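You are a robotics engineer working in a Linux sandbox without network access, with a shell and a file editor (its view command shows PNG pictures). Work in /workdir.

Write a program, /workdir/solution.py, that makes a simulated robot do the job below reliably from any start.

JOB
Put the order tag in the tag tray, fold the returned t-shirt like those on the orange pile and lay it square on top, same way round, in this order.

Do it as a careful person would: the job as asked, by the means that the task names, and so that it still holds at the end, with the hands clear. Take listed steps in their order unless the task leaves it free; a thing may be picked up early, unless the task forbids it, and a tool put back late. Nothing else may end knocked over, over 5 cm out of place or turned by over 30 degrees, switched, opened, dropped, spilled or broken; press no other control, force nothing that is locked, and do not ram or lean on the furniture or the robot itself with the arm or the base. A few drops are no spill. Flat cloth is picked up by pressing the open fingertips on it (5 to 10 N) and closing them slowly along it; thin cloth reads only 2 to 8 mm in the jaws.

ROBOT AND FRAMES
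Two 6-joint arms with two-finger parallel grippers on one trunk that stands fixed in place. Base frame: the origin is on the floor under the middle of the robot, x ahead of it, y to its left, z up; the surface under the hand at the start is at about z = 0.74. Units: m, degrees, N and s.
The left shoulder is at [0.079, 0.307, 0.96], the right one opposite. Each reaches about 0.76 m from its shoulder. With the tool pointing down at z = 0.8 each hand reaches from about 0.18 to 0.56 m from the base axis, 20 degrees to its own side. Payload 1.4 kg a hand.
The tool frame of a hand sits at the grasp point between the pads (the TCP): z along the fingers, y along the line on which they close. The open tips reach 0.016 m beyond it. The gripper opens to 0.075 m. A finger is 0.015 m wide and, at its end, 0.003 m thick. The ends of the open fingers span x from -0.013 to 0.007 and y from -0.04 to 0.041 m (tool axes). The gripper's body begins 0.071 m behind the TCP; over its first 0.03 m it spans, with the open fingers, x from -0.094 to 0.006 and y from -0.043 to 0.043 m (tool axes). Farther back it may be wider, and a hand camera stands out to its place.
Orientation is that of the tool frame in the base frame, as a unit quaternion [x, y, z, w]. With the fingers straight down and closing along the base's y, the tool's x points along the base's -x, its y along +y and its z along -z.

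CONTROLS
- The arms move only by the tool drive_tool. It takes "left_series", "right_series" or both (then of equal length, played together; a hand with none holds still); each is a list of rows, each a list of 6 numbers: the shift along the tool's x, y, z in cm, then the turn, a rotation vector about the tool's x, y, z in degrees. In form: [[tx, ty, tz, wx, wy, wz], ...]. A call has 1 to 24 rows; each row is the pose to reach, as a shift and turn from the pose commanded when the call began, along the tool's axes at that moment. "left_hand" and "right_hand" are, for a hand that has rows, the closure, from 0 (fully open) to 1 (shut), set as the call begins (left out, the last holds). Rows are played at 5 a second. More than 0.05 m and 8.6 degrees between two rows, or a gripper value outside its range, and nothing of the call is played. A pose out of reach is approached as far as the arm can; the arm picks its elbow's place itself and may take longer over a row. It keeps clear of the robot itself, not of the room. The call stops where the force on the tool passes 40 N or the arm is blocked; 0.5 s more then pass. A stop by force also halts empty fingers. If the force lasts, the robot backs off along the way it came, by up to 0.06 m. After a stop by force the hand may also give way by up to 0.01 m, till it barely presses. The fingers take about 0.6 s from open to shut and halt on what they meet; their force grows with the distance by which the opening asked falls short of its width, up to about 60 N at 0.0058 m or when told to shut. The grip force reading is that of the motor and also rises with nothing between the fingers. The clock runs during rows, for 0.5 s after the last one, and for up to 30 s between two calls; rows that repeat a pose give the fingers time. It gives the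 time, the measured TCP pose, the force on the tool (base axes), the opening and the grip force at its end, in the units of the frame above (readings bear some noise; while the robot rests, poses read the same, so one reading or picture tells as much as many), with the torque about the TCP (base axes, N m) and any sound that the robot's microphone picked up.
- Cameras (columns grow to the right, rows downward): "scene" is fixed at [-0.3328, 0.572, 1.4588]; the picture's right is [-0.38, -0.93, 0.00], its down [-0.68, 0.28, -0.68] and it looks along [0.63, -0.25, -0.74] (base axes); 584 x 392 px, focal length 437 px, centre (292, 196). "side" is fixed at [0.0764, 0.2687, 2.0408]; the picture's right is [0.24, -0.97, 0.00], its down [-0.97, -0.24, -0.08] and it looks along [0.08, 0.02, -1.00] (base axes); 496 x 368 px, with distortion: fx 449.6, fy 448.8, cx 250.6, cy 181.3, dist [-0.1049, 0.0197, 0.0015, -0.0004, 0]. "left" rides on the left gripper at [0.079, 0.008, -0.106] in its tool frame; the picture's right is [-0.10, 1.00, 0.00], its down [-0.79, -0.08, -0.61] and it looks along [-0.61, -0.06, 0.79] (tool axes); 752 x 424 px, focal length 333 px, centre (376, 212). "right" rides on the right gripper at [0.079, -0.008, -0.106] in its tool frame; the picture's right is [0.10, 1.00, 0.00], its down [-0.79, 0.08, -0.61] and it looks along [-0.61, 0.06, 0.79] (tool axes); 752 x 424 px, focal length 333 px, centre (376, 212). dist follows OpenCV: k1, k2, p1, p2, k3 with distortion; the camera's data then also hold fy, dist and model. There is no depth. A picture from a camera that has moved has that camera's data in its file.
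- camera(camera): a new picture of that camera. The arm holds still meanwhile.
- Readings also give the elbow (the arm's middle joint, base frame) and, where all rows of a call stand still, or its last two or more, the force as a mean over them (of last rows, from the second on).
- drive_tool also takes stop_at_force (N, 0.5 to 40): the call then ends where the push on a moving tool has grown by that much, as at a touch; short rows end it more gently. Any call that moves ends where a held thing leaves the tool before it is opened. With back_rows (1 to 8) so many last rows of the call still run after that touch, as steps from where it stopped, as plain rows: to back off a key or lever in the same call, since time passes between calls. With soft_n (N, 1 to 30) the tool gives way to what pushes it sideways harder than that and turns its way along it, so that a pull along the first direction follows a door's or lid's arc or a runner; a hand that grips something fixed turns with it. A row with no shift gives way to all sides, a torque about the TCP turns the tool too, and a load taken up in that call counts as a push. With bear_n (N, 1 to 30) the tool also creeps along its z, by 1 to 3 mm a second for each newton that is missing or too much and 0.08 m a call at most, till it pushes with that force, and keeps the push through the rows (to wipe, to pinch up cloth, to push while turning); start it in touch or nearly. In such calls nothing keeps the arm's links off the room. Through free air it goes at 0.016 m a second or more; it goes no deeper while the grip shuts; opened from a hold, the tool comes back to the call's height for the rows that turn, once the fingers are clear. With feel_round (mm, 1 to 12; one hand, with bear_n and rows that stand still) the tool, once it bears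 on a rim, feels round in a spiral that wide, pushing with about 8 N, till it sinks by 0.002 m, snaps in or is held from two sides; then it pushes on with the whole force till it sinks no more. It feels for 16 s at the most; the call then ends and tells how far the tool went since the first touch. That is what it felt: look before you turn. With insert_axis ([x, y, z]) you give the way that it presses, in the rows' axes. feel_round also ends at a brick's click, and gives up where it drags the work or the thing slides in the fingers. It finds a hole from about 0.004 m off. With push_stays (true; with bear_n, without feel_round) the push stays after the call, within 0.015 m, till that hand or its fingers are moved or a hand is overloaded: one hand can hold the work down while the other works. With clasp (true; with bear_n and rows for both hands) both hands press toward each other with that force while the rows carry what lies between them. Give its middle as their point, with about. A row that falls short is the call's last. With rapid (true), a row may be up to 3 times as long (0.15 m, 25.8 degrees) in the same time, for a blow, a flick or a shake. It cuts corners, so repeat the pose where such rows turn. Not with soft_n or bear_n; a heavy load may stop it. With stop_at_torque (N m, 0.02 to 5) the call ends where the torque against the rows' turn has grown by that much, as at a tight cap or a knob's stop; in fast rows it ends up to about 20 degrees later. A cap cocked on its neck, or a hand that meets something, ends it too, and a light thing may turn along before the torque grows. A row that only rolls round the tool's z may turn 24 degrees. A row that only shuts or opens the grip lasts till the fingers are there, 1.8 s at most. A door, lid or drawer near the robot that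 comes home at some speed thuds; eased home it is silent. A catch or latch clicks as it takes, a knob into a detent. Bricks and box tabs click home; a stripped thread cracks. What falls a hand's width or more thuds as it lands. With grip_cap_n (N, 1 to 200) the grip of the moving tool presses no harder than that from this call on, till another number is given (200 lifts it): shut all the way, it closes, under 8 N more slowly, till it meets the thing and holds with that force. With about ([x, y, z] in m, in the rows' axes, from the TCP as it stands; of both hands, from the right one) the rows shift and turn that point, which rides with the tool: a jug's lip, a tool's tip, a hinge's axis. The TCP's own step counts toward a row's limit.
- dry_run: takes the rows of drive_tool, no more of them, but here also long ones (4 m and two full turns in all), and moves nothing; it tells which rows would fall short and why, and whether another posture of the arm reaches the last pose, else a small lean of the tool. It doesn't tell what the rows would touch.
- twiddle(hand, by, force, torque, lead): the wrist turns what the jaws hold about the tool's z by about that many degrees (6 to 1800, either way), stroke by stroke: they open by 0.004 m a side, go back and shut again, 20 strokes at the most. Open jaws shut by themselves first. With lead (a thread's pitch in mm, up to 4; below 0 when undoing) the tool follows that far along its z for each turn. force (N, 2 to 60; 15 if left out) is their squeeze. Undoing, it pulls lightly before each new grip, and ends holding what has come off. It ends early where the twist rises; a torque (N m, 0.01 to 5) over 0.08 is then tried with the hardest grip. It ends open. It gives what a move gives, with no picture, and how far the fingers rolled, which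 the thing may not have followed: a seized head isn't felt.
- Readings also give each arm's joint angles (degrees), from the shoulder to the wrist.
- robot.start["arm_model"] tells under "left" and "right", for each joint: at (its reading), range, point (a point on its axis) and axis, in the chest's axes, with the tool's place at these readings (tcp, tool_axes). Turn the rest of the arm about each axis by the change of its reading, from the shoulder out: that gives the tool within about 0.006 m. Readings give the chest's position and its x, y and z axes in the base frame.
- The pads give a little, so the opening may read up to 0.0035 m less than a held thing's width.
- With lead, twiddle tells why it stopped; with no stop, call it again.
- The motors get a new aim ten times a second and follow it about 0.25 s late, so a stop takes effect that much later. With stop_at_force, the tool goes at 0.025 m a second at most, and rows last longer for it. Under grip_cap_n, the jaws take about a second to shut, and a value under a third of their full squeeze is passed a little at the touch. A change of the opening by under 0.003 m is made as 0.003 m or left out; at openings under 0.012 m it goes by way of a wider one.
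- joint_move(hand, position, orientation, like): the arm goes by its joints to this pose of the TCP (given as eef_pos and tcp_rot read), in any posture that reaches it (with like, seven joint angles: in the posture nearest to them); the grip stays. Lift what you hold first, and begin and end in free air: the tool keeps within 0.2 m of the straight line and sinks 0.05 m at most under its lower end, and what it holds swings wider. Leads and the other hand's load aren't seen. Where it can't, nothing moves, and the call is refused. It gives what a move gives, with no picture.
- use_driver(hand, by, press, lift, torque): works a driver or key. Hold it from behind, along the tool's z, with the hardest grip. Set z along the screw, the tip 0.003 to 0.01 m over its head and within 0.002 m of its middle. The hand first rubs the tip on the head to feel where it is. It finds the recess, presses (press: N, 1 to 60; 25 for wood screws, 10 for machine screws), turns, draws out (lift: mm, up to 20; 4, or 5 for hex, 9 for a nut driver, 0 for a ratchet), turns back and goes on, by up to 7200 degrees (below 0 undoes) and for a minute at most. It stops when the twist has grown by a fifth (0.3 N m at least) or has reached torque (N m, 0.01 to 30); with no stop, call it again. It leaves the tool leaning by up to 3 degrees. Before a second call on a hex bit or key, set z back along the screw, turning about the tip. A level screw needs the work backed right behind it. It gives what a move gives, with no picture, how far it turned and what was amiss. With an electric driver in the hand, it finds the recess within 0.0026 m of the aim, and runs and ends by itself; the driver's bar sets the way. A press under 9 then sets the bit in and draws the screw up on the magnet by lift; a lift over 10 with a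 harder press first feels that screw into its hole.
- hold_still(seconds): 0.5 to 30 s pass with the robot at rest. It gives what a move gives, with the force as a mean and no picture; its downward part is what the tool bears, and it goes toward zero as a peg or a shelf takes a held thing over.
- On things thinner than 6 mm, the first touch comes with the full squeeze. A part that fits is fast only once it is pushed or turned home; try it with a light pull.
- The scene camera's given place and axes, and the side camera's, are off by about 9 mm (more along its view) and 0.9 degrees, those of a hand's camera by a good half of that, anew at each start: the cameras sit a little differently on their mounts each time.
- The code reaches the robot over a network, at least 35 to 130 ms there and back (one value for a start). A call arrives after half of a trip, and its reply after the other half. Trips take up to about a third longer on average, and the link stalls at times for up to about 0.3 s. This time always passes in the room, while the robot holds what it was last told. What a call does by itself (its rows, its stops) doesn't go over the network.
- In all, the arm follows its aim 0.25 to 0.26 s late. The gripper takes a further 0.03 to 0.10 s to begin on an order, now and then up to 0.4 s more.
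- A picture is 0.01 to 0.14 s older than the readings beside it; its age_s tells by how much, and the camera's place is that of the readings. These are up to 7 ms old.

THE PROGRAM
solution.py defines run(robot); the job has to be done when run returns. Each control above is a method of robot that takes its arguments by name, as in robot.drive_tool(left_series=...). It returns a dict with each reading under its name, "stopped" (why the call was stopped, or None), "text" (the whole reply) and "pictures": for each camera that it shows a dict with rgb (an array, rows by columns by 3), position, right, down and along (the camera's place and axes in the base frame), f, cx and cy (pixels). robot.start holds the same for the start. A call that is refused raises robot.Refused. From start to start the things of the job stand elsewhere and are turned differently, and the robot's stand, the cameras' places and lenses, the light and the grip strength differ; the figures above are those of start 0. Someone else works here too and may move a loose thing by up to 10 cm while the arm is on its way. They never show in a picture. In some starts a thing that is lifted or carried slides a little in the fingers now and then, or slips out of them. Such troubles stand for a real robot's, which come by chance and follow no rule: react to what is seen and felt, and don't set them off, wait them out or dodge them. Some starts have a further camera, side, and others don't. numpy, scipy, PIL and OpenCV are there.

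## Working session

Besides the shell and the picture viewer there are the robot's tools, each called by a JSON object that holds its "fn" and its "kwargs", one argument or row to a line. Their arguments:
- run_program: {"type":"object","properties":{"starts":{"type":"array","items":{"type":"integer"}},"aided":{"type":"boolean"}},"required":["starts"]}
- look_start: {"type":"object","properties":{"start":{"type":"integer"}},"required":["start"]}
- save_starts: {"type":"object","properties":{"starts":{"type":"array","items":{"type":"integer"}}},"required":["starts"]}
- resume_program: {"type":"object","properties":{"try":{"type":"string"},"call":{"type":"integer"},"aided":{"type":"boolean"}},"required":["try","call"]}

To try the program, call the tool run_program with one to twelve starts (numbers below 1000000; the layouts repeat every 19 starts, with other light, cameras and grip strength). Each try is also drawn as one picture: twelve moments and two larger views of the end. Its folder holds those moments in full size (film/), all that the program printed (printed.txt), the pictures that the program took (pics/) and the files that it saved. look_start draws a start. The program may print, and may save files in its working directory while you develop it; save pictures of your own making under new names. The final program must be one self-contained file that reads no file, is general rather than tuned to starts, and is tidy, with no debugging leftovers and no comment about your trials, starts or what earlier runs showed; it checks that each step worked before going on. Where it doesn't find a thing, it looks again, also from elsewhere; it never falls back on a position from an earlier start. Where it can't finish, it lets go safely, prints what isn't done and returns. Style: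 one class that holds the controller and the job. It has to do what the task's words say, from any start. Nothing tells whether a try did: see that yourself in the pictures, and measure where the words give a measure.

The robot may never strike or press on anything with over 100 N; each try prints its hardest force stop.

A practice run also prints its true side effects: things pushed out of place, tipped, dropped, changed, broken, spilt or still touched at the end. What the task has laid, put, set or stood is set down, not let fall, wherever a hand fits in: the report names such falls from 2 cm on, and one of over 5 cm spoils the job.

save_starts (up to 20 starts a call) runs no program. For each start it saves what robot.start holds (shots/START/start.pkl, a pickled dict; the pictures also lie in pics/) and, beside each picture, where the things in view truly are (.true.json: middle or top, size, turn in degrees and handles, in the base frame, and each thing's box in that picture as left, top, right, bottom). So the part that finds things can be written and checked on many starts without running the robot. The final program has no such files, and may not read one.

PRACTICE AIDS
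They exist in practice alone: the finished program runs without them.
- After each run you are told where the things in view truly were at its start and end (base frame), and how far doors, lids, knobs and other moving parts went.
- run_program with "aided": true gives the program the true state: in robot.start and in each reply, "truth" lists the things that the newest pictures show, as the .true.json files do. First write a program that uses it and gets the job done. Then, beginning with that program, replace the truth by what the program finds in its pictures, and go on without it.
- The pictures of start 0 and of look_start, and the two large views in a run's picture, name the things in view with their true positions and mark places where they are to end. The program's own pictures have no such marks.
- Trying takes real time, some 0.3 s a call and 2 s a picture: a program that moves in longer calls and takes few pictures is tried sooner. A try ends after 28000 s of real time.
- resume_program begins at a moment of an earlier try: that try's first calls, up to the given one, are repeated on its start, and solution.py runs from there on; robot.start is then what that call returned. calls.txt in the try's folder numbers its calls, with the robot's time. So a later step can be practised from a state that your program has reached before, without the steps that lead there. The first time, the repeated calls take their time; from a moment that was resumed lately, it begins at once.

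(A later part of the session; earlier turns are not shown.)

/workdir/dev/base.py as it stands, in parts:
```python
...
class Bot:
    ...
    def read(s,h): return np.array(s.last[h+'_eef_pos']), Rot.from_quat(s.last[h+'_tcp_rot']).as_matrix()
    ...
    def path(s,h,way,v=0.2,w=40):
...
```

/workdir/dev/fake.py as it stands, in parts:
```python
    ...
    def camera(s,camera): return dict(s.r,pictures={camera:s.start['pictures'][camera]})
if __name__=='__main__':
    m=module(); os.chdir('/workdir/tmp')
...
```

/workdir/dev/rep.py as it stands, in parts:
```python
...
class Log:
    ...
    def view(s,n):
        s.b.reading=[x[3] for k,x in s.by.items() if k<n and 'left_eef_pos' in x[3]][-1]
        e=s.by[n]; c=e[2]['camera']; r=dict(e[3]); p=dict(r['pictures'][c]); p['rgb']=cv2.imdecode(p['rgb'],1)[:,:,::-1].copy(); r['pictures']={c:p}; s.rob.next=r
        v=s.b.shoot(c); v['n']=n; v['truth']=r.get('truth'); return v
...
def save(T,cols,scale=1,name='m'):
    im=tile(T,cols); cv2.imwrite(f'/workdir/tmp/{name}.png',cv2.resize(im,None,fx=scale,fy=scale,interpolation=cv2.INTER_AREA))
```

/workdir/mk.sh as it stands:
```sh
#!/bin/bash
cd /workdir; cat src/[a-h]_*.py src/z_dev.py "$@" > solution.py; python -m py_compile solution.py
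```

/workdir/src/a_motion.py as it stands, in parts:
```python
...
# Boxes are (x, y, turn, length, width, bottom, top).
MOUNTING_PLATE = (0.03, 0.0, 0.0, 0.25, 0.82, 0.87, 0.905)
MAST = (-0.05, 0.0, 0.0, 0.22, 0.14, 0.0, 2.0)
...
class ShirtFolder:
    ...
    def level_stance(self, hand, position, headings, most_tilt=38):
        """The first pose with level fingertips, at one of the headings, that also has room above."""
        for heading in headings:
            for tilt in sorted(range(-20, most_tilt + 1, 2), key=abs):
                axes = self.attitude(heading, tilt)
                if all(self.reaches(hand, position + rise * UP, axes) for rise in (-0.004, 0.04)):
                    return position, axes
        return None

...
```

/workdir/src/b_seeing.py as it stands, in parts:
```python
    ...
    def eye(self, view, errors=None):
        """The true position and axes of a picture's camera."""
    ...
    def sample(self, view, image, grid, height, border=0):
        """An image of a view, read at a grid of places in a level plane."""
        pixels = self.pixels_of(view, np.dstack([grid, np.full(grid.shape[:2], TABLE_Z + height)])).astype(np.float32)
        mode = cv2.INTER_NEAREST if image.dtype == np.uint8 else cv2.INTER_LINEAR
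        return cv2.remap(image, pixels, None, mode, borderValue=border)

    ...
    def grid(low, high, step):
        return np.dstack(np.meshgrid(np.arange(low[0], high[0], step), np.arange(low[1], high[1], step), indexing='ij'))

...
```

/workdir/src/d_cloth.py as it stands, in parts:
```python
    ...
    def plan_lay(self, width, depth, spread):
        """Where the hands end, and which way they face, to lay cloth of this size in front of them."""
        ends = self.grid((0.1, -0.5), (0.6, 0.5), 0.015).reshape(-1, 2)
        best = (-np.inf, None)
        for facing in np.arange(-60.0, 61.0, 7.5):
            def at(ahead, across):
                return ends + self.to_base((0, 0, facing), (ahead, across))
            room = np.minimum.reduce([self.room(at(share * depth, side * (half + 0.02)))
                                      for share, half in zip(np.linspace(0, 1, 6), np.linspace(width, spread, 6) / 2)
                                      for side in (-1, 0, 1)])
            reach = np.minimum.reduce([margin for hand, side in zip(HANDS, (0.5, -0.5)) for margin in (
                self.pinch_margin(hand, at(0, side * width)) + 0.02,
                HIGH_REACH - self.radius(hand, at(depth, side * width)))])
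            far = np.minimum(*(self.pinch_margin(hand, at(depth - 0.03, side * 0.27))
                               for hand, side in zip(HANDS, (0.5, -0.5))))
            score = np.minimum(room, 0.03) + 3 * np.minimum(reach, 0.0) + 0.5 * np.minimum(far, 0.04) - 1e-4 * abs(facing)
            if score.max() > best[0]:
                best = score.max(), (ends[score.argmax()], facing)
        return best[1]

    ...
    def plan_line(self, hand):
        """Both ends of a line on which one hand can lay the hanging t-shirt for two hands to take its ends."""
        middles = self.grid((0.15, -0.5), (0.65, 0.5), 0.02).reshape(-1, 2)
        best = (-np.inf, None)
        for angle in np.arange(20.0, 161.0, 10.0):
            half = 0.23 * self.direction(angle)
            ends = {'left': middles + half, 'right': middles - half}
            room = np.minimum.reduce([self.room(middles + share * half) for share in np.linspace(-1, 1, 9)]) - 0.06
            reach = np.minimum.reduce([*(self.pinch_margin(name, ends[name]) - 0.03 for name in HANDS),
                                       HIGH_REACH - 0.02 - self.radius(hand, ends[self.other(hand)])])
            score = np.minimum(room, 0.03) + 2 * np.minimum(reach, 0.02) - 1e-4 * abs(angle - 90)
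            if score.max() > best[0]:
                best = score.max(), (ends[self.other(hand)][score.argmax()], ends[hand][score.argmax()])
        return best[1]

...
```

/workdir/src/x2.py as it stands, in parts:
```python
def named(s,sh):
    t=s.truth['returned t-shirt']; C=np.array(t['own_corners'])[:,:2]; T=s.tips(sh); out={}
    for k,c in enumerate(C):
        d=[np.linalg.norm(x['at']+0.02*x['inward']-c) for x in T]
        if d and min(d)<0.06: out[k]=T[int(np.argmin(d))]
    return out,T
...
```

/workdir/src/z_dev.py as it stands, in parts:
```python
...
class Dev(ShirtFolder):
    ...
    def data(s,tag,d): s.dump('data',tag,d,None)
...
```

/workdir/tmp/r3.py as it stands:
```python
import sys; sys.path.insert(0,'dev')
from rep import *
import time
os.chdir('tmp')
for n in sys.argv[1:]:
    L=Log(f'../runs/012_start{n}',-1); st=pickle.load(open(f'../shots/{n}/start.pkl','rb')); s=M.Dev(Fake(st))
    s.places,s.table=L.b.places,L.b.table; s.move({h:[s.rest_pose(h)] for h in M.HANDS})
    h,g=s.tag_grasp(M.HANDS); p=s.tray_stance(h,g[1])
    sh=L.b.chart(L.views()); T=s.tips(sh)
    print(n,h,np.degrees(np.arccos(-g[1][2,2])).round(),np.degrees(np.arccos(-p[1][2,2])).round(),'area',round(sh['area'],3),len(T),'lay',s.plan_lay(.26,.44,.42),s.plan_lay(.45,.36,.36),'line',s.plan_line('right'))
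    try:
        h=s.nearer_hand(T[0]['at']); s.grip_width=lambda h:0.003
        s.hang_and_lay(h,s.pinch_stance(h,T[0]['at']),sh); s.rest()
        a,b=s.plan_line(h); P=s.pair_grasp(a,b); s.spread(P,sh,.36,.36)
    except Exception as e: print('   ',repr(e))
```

View /workdir/tmp/m.png

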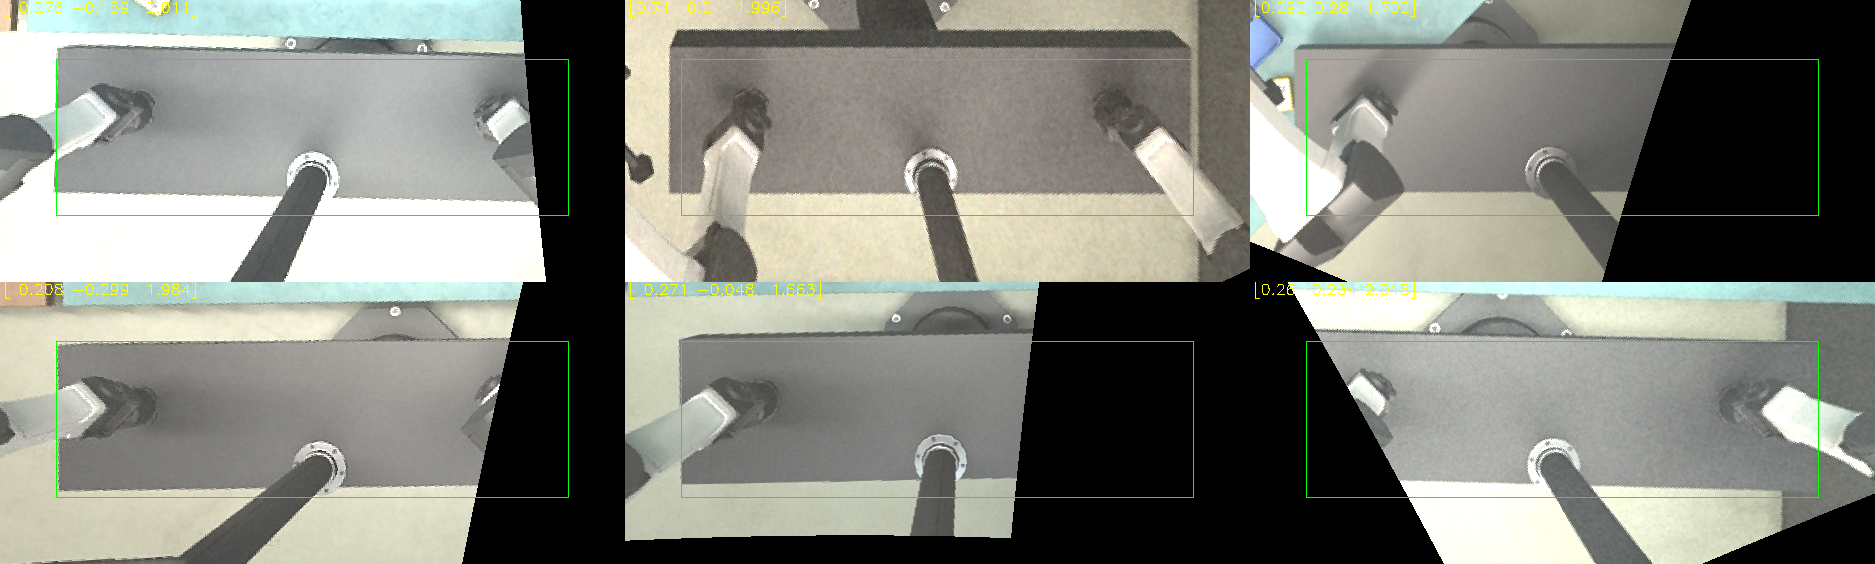

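```bash
cd /workdir; cat > dev/sub.py <<'E'
def sub(f,a,b,n=1):
    f='/workdir/src/'+f; s=open(f).read(); assert a in s,(f,a); open(f,'w').write(s.replace(a,b) if n==0 else s.replace(a,b,n))
E
python - <<'E'
import sys; sys.path.insert(0,'dev')
from sub import sub
sub('a_motion.py',"(0.03, 0.0, 0.0, 0.25, 0.82, 0.87, 0.905)","(0.052, 0.0, 0.0, 0.225, 0.83, 0.84, 0.9)")
sub('a_motion.py',"range(-20, most_tilt + 1, 2)","range(-38, most_tilt + 1, 2)")
sub('d_cloth.py',"for side in (-1, 0, 1)])","for side in np.linspace(-1, 1, 7)])")
sub('d_cloth.py',"2 * np.minimum(reach, 0.02) - 1e-4 * abs(angle - 90)","2 * np.minimum(reach, 0.02) - 1e-4 * abs(angle - 90) - 0.02 * np.abs(middles[:, 1])")
E
./mk.sh src/x2.py; python tmp/r3.py 3 11 16 0 7 1 6
```

```text
3 left 12.0 12.0 area 0.029 6 lay (array([ 0.28, -0.14]), np.float64(7.5)) (array([ 0.295, -0.14 ]), np.float64(0.0)) line (array([0.37, 0.23]), array([ 0.37, -0.23]))
11 left 0.0 0.0 area 0.031 5 lay (array([ 0.295, -0.335]), np.float64(22.5)) (array([ 0.25 , -0.185]), np.float64(0.0)) line (array([0.33, 0.23]), array([ 0.33, -0.23]))
16 left 0.0 0.0 area 0.031 5 lay (array([ 0.28, -0.14]), np.float64(7.5)) (array([ 0.265, -0.095]), np.float64(0.0)) line (array([0.33, 0.23]), array([ 0.33, -0.23]))
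0 left 8.0 8.0 area 0.023 4 lay (array([0.295, 0.43 ]), np.float64(-37.5)) (array([0.28 , 0.415]), np.float64(-15.0)) line (array([0.302, 0.156]), array([ 0.598, -0.196]))
7 left 26.0 26.0 area 0.034 3 lay (array([0.28 , 0.205]), np.float64(-15.0)) (array([0.325, 0.295]), np.float64(-22.5)) line (array([0.274, 0.148]), array([ 0.626, -0.148]))
1 right 0.0 10.0 area 0.032 6 lay (array([ 0.265, -0.305]), np.float64(22.5)) (array([ 0.31 , -0.425]), np.float64(22.5)) line (array([ 0.41, -0.11]), array([ 0.41, -0.57]))
6 right 0.0 12.0 area 0.029 7 lay (array([ 0.295, -0.365]), np.float64(30.0)) (array([ 0.31, -0.44]), np.float64(22.5)) line (array([ 0.43, -0.15]), array([ 0.43, -0.61]))
```

{"fn": "run_program", "kwargs": {
  "starts": [16,5,2,14,8,3,7,1],
  "aided": true
}}

```text
start 16: the program ran to its end; ended at 308 s after 223 calls; force stops 0; side effects: none; picture: runs/013_start16/film.png
truly, at the start (base frame, m): order tag middle [0.368, 0.208, 0.749], turned 31.0 degrees; tray top [0.52, 0.24, 0.744], turned -90.0 degrees; returned t-shirt middle [0.528, -0.106, 0.762], its own corners (two of the hem, then the upper outer ends) [[0.482, -0.136, 0.743], [0.531, -0.099, 0.742], [0.57, -0.162, 0.741], [0.468, 0.001, 0.742]], the middle of its top edge [0.568, -0.064, 0.742], 22% lying open; tag tray middle [0.52, 0.24, 0.757], turned -90.0 degrees; folded orange t-shirt middle [0.461, -0.491, 0.792], turned -69.0 degrees; folded orange t-shirt middle [0.467, -0.498, 0.771], turned -68.0 degrees; folded orange t-shirt middle [0.47, -0.488, 0.75], turned -71.0 degrees
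truly, at the end (base frame, m): order tag middle [0.524, 0.243, 0.753], turned 84.0 degrees; tray top [0.52, 0.24, 0.744], turned -90.0 degrees; returned t-shirt middle [0.343, -0.095, 0.744], its own corners (two of the hem, then the upper outer ends) [[0.268, -0.364, 0.752], [0.378, -0.136, 0.751], [0.249, 0.158, 0.747], [0.547, -0.205, 0.75]], the middle of its top edge [0.461, 0.039, 0.742], 71% lying open; folded orange t-shirt middle [0.461, -0.491, 0.792], turned -69.0 degrees; folded orange t-shirt middle [0.467, -0.498, 0.771], turned -68.0 degrees; folded orange t-shirt middle [0.47, -0.488, 0.75], turned -71.0 degrees

start 5: the program ran to its end; ended at 314 s after 218 calls; force stops 0; side effects: none; picture: runs/013_start5/film.png
truly, at the start (base frame, m): order tag middle [0.308, -0.063, 0.749], turned -10.0 degrees; tray top [0.406, 0.225, 0.744], turned -5.0 degrees; returned t-shirt middle [0.447, -0.23, 0.762], its own corners (two of the hem, then the upper outer ends) [[0.392, -0.236, 0.743], [0.453, -0.226, 0.742], [0.458, -0.299, 0.741], [0.443, -0.107, 0.742]], the middle of its top edge [0.502, -0.212, 0.742], 22% lying open; tag tray middle [0.406, 0.225, 0.757], turned -5.0 degrees; folded orange t-shirt middle [0.497, -0.552, 0.792], turned -106.0 degrees; folded orange t-shirt middle [0.498, -0.564, 0.771], turned -105.0 degrees; folded orange t-shirt middle [0.505, -0.557, 0.75], turned -108.0 degrees
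truly, at the end (base frame, m): order tag middle [0.412, 0.223, 0.753], turned 78.0 degrees; tray top [0.406, 0.225, 0.744], turned -5.0 degrees; returned t-shirt middle [0.418, -0.07, 0.746], its own corners (two of the hem, then the upper outer ends) [[0.276, -0.209, 0.754], [0.264, 0.085, 0.745], [0.552, 0.12, 0.742], [0.54, -0.234, 0.758]], the middle of its top edge [0.614, -0.075, 0.742], 79% lying open; ear plug box middle [0.38, 0.673, 0.783], turned -88.0 degrees; folded orange t-shirt middle [0.497, -0.552, 0.792], turned -106.0 degrees; folded orange t-shirt middle [0.498, -0.564, 0.771], turned -105.0 degrees; folded orange t-shirt middle [0.505, -0.557, 0.75], turned -108.0 degrees; ear plug box middle [0.47, 0.673, 0.783], turned -88.0 degrees; loose tea box middle [0.38, 0.759, 0.786], turned -90.0 degrees; tag tray middle [0.406, 0.225, 0.757], turned -5.0 degrees

start 2: the program ran to its end; ended at 325 s after 221 calls; force stops 0; side effects: none; picture: runs/013_start2/film.png
truly, at the start (base frame, m): order tag middle [0.246, 0.316, 0.749], turned -34.0 degrees; tray top [0.426, 0.266, 0.744], turned -46.0 degrees; returned t-shirt middle [0.374, -0.103, 0.762], its own corners (two of the hem, then the upper outer ends) [[0.319, -0.106, 0.743], [0.38, -0.099, 0.742], [0.382, -0.173, 0.741], [0.375, 0.02, 0.742]], the middle of its top edge [0.429, -0.087, 0.742], 22% lying open; tag tray middle [0.426, 0.266, 0.757], turned -46.0 degrees
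truly, at the end (base frame, m): order tag middle [0.427, 0.269, 0.753], turned -96.0 degrees; tray top [0.426, 0.266, 0.744], turned -46.0 degrees; returned t-shirt middle [0.313, -0.055, 0.747], its own corners (two of the hem, then the upper outer ends) [[0.521, 0.091, 0.747], [0.503, -0.225, 0.742], [0.233, -0.268, 0.741], [0.231, 0.142, 0.769]], the middle of its top edge [0.305, -0.03, 0.746], 69% lying open; folded orange t-shirt middle [0.542, -0.374, 0.792], turned -68.0 degrees; tag tray middle [0.426, 0.266, 0.757], turned -46.0 degrees; folded orange t-shirt middle [0.548, -0.382, 0.771], turned -67.0 degrees; folded orange t-shirt middle [0.551, -0.372, 0.75], turned -70.0 degrees; ear plug box middle [0.33, 0.823, 0.783], turned -88.0 degrees

start 14: the program ran to its end; ended at 273 s after 191 calls; force stops 0; side effects: none; picture: runs/013_start14/film.png
truly, at the start (base frame, m): order tag middle [0.307, 0.264, 0.749], turned -46.0 degrees; tray top [0.52, 0.24, 0.744], turned -90.0 degrees; returned t-shirt middle [0.52, -0.15, 0.762], its own corners (two of the hem, then the upper outer ends) [[0.465, -0.158, 0.743], [0.525, -0.146, 0.742], [0.533, -0.219, 0.741], [0.51, -0.027, 0.741]], the middle of its top edge [0.574, -0.13, 0.742], 22% lying open; tag tray middle [0.52, 0.24, 0.757], turned -90.0 degrees; folded orange t-shirt middle [0.431, -0.463, 0.792], turned -66.0 degrees; folded orange t-shirt middle [0.437, -0.473, 0.771], turned -65.0 degrees; folded orange t-shirt middle [0.44, -0.463, 0.75], turned -68.0 degrees
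truly, at the end (base frame, m): order tag middle [0.518, 0.245, 0.753], turned -96.0 degrees; tray top [0.52, 0.24, 0.744], turned -90.0 degrees; returned t-shirt middle [0.421, -0.068, 0.744], its own corners (two of the hem, then the upper outer ends) [[0.262, -0.213, 0.76], [0.27, 0.083, 0.751], [0.536, 0.156, 0.753], [0.538, -0.298, 0.745]], the middle of its top edge [0.617, -0.061, 0.742], 86% lying open; folded orange t-shirt middle [0.431, -0.463, 0.792], turned -66.0 degrees; folded orange t-shirt middle [0.437, -0.473, 0.771], turned -65.0 degrees; folded orange t-shirt middle [0.44, -0.463, 0.75], turned -68.0 degrees; ear plug box middle [0.38, 0.773, 0.783], turned -88.0 degrees

start 8: the program ran to its end; ended at 296 s after 208 calls; force stops 0; side effects: none; picture: runs/013_start8/film.png
truly, at the start (base frame, m): order tag middle [0.288, 0.207, 0.749], turned -154.0 degrees; tray top [0.456, 0.311, 0.744], turned -175.0 degrees; returned t-shirt middle [0.469, 0.04, 0.762], its own corners (two of the hem, then the upper outer ends) [[0.422, 0.011, 0.743], [0.472, 0.046, 0.742], [0.509, -0.017, 0.741], [0.411, 0.149, 0.742]], the middle of its top edge [0.51, 0.081, 0.742], 22% lying open; tag tray middle [0.456, 0.311, 0.757], turned -175.0 degrees; folded orange t-shirt middle [0.457, -0.297, 0.792], turned -120.0 degrees; folded orange t-shirt middle [0.454, -0.301, 0.771], turned -119.0 degrees; folded orange t-shirt middle [0.462, -0.299, 0.75], turned -122.0 degrees
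truly, at the end (base frame, m): order tag middle [0.46, 0.316, 0.753], turned -88.0 degrees; tray top [0.456, 0.311, 0.744], turned -175.0 degrees; returned t-shirt middle [0.429, 0.068, 0.746], its own corners (two of the hem, then the upper outer ends) [[0.266, -0.092, 0.758], [0.262, 0.188, 0.764], [0.501, 0.204, 0.767], [0.528, -0.108, 0.741]], the middle of its top edge [0.627, 0.092, 0.742], 83% lying open; folded orange t-shirt middle [0.457, -0.297, 0.792], turned -120.0 degrees; tag tray middle [0.456, 0.311, 0.757], turned -175.0 degrees; folded orange t-shirt middle [0.454, -0.301, 0.771], turned -119.0 degrees; folded orange t-shirt middle [0.462, -0.299, 0.75], turned -122.0 degrees

start 3: the program ran to its end; ended at 302 s after 220 calls; force stops 0; side effects: none; picture: runs/013_start3/film.png
truly, at the start (base frame, m): order tag middle [0.508, 0.039, 0.749], turned 97.0 degrees; tray top [0.57, 0.19, 0.744], turned -90.0 degrees; returned t-shirt middle [0.52, -0.23, 0.762], its own corners (two of the hem, then the upper outer ends) [[0.484, -0.273, 0.743], [0.521, -0.223, 0.742], [0.576, -0.273, 0.741], [0.432, -0.145, 0.742]], the middle of its top edge [0.547, -0.179, 0.742], 22% lying open; tag tray middle [0.57, 0.19, 0.757], turned -90.0 degrees
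truly, at the end (base frame, m): order tag middle [0.577, 0.19, 0.753], turned 78.0 degrees; tray top [0.57, 0.19, 0.744], turned -90.0 degrees; returned t-shirt middle [0.382, -0.114, 0.746], its own corners (two of the hem, then the upper outer ends) [[0.59, -0.265, 0.743], [0.554, 0.041, 0.753], [0.3, 0.107, 0.741], [0.312, -0.356, 0.75]], the middle of its top edge [0.391, -0.117, 0.746], 68% lying open; folded orange t-shirt middle [0.542, -0.622, 0.792], turned -115.0 degrees; folded orange t-shirt middle [0.54, -0.627, 0.771], turned -113.0 degrees

start 7: the program ran to its end; ended at 357 s after 247 calls; force stops 0; side effects: none; picture: runs/013_start7/film.png
truly, at the start (base frame, m): order tag middle [0.062, 0.477, 0.749], turned 97.0 degrees; tray top [0.163, 0.573, 0.744], turned -45.0 degrees; returned t-shirt middle [0.438, 0.234, 0.762], its own corners (two of the hem, then the upper outer ends) [[0.426, 0.18, 0.743], [0.436, 0.241, 0.742], [0.507, 0.223, 0.741], [0.319, 0.268, 0.742]], the middle of its top edge [0.437, 0.292, 0.742], 22% lying open; tag tray middle [0.163, 0.573, 0.757], turned -45.0 degrees; folded orange t-shirt middle [0.661, 0.065, 0.792], turned -13.0 degrees; folded orange t-shirt middle [0.671, 0.064, 0.771], turned -11.0 degrees; folded orange t-shirt middle [0.667, 0.07, 0.75], turned -14.0 degrees
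truly, at the end (base frame, m): order tag middle [0.176, 0.581, 0.753], turned -20.0 degrees; tray top [0.174, 0.579, 0.744], turned -45.0 degrees; returned t-shirt middle [0.502, 0.298, 0.75], its own corners (two of the hem, then the upper outer ends) [[0.744, 0.41, 0.742], [0.487, 0.519, 0.747], [0.276, 0.252, 0.76], [0.569, 0.119, 0.743]], the middle of its top edge [0.411, 0.158, 0.742], 75% lying open; tag tray middle [0.174, 0.579, 0.757], turned -45.0 degrees

start 1: the program ran to its end; ended at 289 s after 203 calls; force stops 0; side effects: none; picture: runs/013_start1/film.png
truly, at the start (base frame, m): order tag middle [0.455, -0.061, 0.749], turned 67.0 degrees; tray top [0.6, -0.139, 0.744], turned 154.0 degrees; returned t-shirt middle [0.317, -0.415, 0.762], its own corners (two of the hem, then the upper outer ends) [[0.265, -0.396, 0.743], [0.324, -0.414, 0.742], [0.297, -0.482, 0.741], [0.367, -0.303, 0.742]], the middle of its top edge [0.374, -0.423, 0.742], 22% lying open; folded orange t-shirt middle [0.177, -0.623, 0.792], turned -102.0 degrees; folded orange t-shirt middle [0.175, -0.633, 0.771], turned -101.0 degrees; folded orange t-shirt middle [0.182, -0.628, 0.75], turned -104.0 degrees; tag tray middle [0.6, -0.139, 0.757], turned 154.0 degrees
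truly, at the end (base frame, m): order tag middle [0.589, -0.142, 0.753], turned 14.0 degrees; tray top [0.601, -0.14, 0.744], turned 154.0 degrees; returned t-shirt middle [0.467, -0.276, 0.751], its own corners (two of the hem, then the upper outer ends) [[0.233, -0.164, 0.757], [0.297, -0.463, 0.764], [0.627, -0.464, 0.744], [0.551, -0.095, 0.757]], the middle of its top edge [0.641, -0.243, 0.763], 84% lying open; folded orange t-shirt middle [0.177, -0.623, 0.792], turned -102.0 degrees; folded orange t-shirt middle [0.175, -0.633, 0.771], turned -101.0 degrees; folded orange t-shirt middle [0.182, -0.628, 0.75], turned -104.0 degrees
```

```bash
cd /workdir; cat > dev/seq.py <<'E'
"""seq.py run [starts]: one row per try of the charted shirt at each look"""
from rep import *
def panel(L,d,pins=(),res=0.0022,size=0.72,centre=None):
    b=L.b; c=(d['outline'].min(0)+d['outline'].max(0))/2 if centre is None else np.array(centre); G=b.grid(c-size/2,c+size/2,res)[::-1,::-1]; A=0; W=1e-6
    for n in d['views']:
        v=L.view(n); lab=b.sample(v,cv2.erode((v['labels']!=0).astype('u1')|cv2.dilate((v['labels']==3).astype('u1'),np.ones((5,5))),np.ones((3,3))),G,d.get('h',.005))
        e=b.eye(v)[0]; D=np.linalg.norm(G-e[:2],axis=2); h=e[2]-.74; w=lab*(v['focal'][0]*h/(D*D+h*h)/1000)**6*(h*h/(D*D+h*h))**2
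        A=A+w[...,None]*b.sample(v,v['rgb'],G,d.get('h',.005))[:,:,::-1]; W=W+w
    im=A/W[...,None]; im=np.ascontiguousarray(np.clip(im*190/np.percentile(im[...,2],97),0,255).astype('u1'))
    px=lambda p:(int((c[1]+size/2-p[1])/res),int((c[0]+size/2-p[0])/res))
    for k,col in(('outline',(255,255,255)),('model',(0,255,0))):
        if d.get(k) is not None and (k!='outline' or OUT): cv2.polylines(im,[np.array([px(p) for p in d[k]])],True,col,1)
    t=d['truth']
    if t:
        for k,p in enumerate(t['own_corners']+[t['neck']]): cv2.circle(im,px(p),2,(255,0,255),-1); cv2.putText(im,'0123n'[k],px(p),0,.5,(0,255,255))
    for h,p in pins: cv2.drawMarker(im,px(p),(255,0,0) if h=='left' else (0,0,255),1,10,2)
    cv2.putText(im,f"{L.name} #{d['views'][-1]} {t.get('lies_open','')} {np.round(c,2)} {d.get('tag','')}",(2,12),0,.42,(255,255,255)); return im
OUT=os.environ.get('OUT')
def panels(d,**k):
    L=Log(d,-1); L.name=d.split('start')[-1]; T=[]
    for i,(n,tag,x) in enumerate(L.data):
        if tag!='shirt': continue
        pins=[]
        for m,t,y in L.data[i+1:]:
            if t=='shirt': break
            if t=='pinch': pins+=list(y.items())
        T.append(lambda x=x,pins=pins:panel(L,x,pins,**k))
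    return T
if __name__=='__main__':
    ds=[f'/workdir/runs/{sys.argv[1]}_start{s}' for s in sys.argv[2].split(',')] if len(sys.argv)>2 and sys.argv[2]!='-' else sorted(glob.glob(f'/workdir/runs/{sys.argv[1]}_start*'))
    sl=eval('slice(%s)'%sys.argv[3]) if len(sys.argv)>3 else slice(None)
    res=float(sys.argv[4]) if len(sys.argv)>4 else 0.0022; size=float(sys.argv[5]) if len(sys.argv)>5 else 0.7
    R=[[f() for f in panels(d,res=res,size=size)[sl]] for d in ds]; R=[r for r in R if r]; cols=int(1920/R[0][0].shape[1]); n=max(map(len,R))
    n=min(cols,n) if n*2>cols else n
    T=[t for r in R for t in r+[0*r[0]]*(-len(r)%n)]; save(T,min(len(T),cols//n*n))
E
cat runs/013_start16/trace.txt | cut -c1-170
```

```text
[49] t=49/60 survey
[77] t=86/87 tag done
[89] t=99/98 shirt area 0.032 open 0.22
[89] t=99/98 tips [0, 3] 5
[89] t=99/98 line right
[94] t=110/144 pinch right [ 0.462 -0.028] miss [ 2. -5.  3.] tilt 4 w 0.001 F [-0.2, -1.6, 7.9]
[120] t=140/188 shirt area 0.031 open 0.22
[120] t=140/188 tips [0, 3] 5
[120] t=140/188 no grasp (0, 3)
[120] t=140/188 no grasp None
[120] t=140/188 no grasp None
[120] t=140/189 no grasp None
[120] t=140/189 no grasp None
[120] t=140/189 line right
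[125] t=152/246 pinch right [ 0.465 -0.033] miss [ 2. -3.  4.] tilt 4 w 0.003 F [-1.7, -2.6, 6.8]
[141] t=176/335 shirt area 0.04 open 0.28
[141] t=176/335 tips [1, 2] 5
[141] t=176/335 no grasp (1, 2)
[141] t=176/335 spread None
[147] t=190/426 pinch left [0.316 0.146] miss [-1. -1.  1.] tilt 0 w 0.004 F [-1.4, -0.5, 8.5]
[147] t=190/426 pinch right [ 0.326 -0.213] miss [-1.  2.  2.] tilt 0 w 0.004 F [0.0, 1.5, 6.5]
[151] t=196/468 taut 0.407
[168] t=219/541 shirt area 0.076 open 0.51
[168] t=219/542 tips [0, 1, 2, 3] 5
[168] t=219/542 spread (0, 1)
[174] t=230/571 pinch left [ 0.508 -0.09 ] miss [-2. -8.  2.] tilt 36 w 0.003 F [-0.9, 1.5, 10.6]
[174] t=230/571 pinch right [ 0.406 -0.301] miss [-3. -0.  2.] tilt 0 w 0.004 F [0.4, 0.8, 7.7]
[176] t=237/614 taut 0.224
[194] t=263/689 shirt area 0.105 open 0.69
[194] t=263/689 tips [0, 1, 2] 7
[194] t=263/689 spread (0, 2)
[200] t=277/746 pinch left [0.505 0.094] miss [-1. -1. -2.] tilt 4 w 0.004 F [-2.1, 0.6, 7.3]
[200] t=277/746 pinch right [ 0.283 -0.252] miss [-0.  2.  5.] tilt 0 w 0.002 F [-0.4, -0.4, 7.6]
[206] t=285/810 taut 0.532
[223] t=308/907 shirt area 0.105 open 0.71
[223] t=308/907 end
```

```bash
cd /workdir; python dev/seq.py 013 16,5,2,14; cp tmp/m.png tmp/m1.png; python dev/seq.py 013 8,3,7,1; for s in 5 2 14 8 3 7 1; do echo "== $s"; grep -E "spread|taut|SHORT|STOP|line|Error|pinch" runs/013_start$s/trace.txt | sed -E 's/\[[0-9]+\] t=[0-9/]+ //; s/pinch (l|r)[a-z]+ .*tilt ([0-9]+) w ([0-9.]+).*/\1:\3/' | cut -c1-110 | tr '\n' ';'; echo; done
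```

```text
== 5
line right;r:0.003;spread (2, 3);l:0.004;r:0.005;taut 0.4;spread (0, 1);l:0.004;r:0.004;taut 0.292;spread (2, 3);l:0.005;r:0.004;taut 0.469;spread (0, 1);l:0.003;r:0.004;taut 0.288;
== 2
line left;l:0.004;spread (2, 3);l:0.004;r:0.004;taut 0.296;spread (0, 2);l:0.002;r:0.004;taut 0.454;spread (0, 1);l:0.004;r:0.003;taut 0.303;spread (2, 3);l:0.004;r:0.004;taut 0.43;
== 14
line right;r:0.002;spread (0, 1);l:0.003;r:0.004;taut 0.374;spread (2, 3);l:0.002;r:0.004;taut 0.453;spread (0, 1);l:0.004;r:0.004;taut 0.292;
== 8
line left;l:0.004;line left;l:0.004;line left;l:0.004;spread (2, 3);l:0.003;r:0.004;taut 0.433;spread (0, 1);l:0.004;r:0.001;taut 0.315;
== 3
line right;r:0.005;spread None;l:0.005;r:0.005;taut 0.328;spread (1, 2);l:0.004;r:0.003;taut 0.367;spread (0, 2);l:0.004;r:0.003;taut 0.458;spread (2, 3);l:0.003;r:0.003;taut 0.47;
== 7
line left;l:0.003;line left;l:0.006;spread (1, 3);l:0.0;r:0.005;spread None;l:0.006;r:0.004;taut 0.303;SHORT left cmd [0.407 0.559 0.766] read [0.465 0.509 0.84 ] 3.809 [1.5, -1.2, 0.9];SHORT right cmd [0.216 0.315 0.776] read [0.288 0.253 0.862] 36.942 [0.3, 1.2, 0.8];spread (1, 2);l:0.003;r:0.004;taut 0.357;SHORT left cmd [0.472 0.597 0.767] read [0.542 0.521 0.86 ] 14.168 [2.2, -0.1, 0.9];SHORT right cmd [0.212 0.34  0.776] read [0.287 0.261 0.87 ] 21.772 [1.4, 3.4, -0.9];
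== 1
line right;r:0.003;line right;r:0.004;spread (0, 1);l:0.003;r:0.005;taut 0.259;spread (2, 3);l:0.004;r:0.004;taut 0.342;SHORT left cmd [ 0.198 -0.314  0.772] read [ 0.285 -0.253  0.873] 20.931 [0.7, -2.0, -0.1];SHORT right cmd [ 0.413 -0.579  0.761] read [ 0.49  -0.519  0.854] 8.378 [1.0, 1.8, -0.6];spread (0, 1);l:0.004;r:0.003;taut 0.324;SHORT left cmd [ 0.206 -0.172  0.771] read [ 0.246 -0.169  0.817] 9.248 [1.7, -3.7, -0.1];SHORT right cmd [ 0.292 -0.475  0.762] read [ 0.324 -0.463  0.802] 2.119 [0.8, 2.3, -1.1];
```

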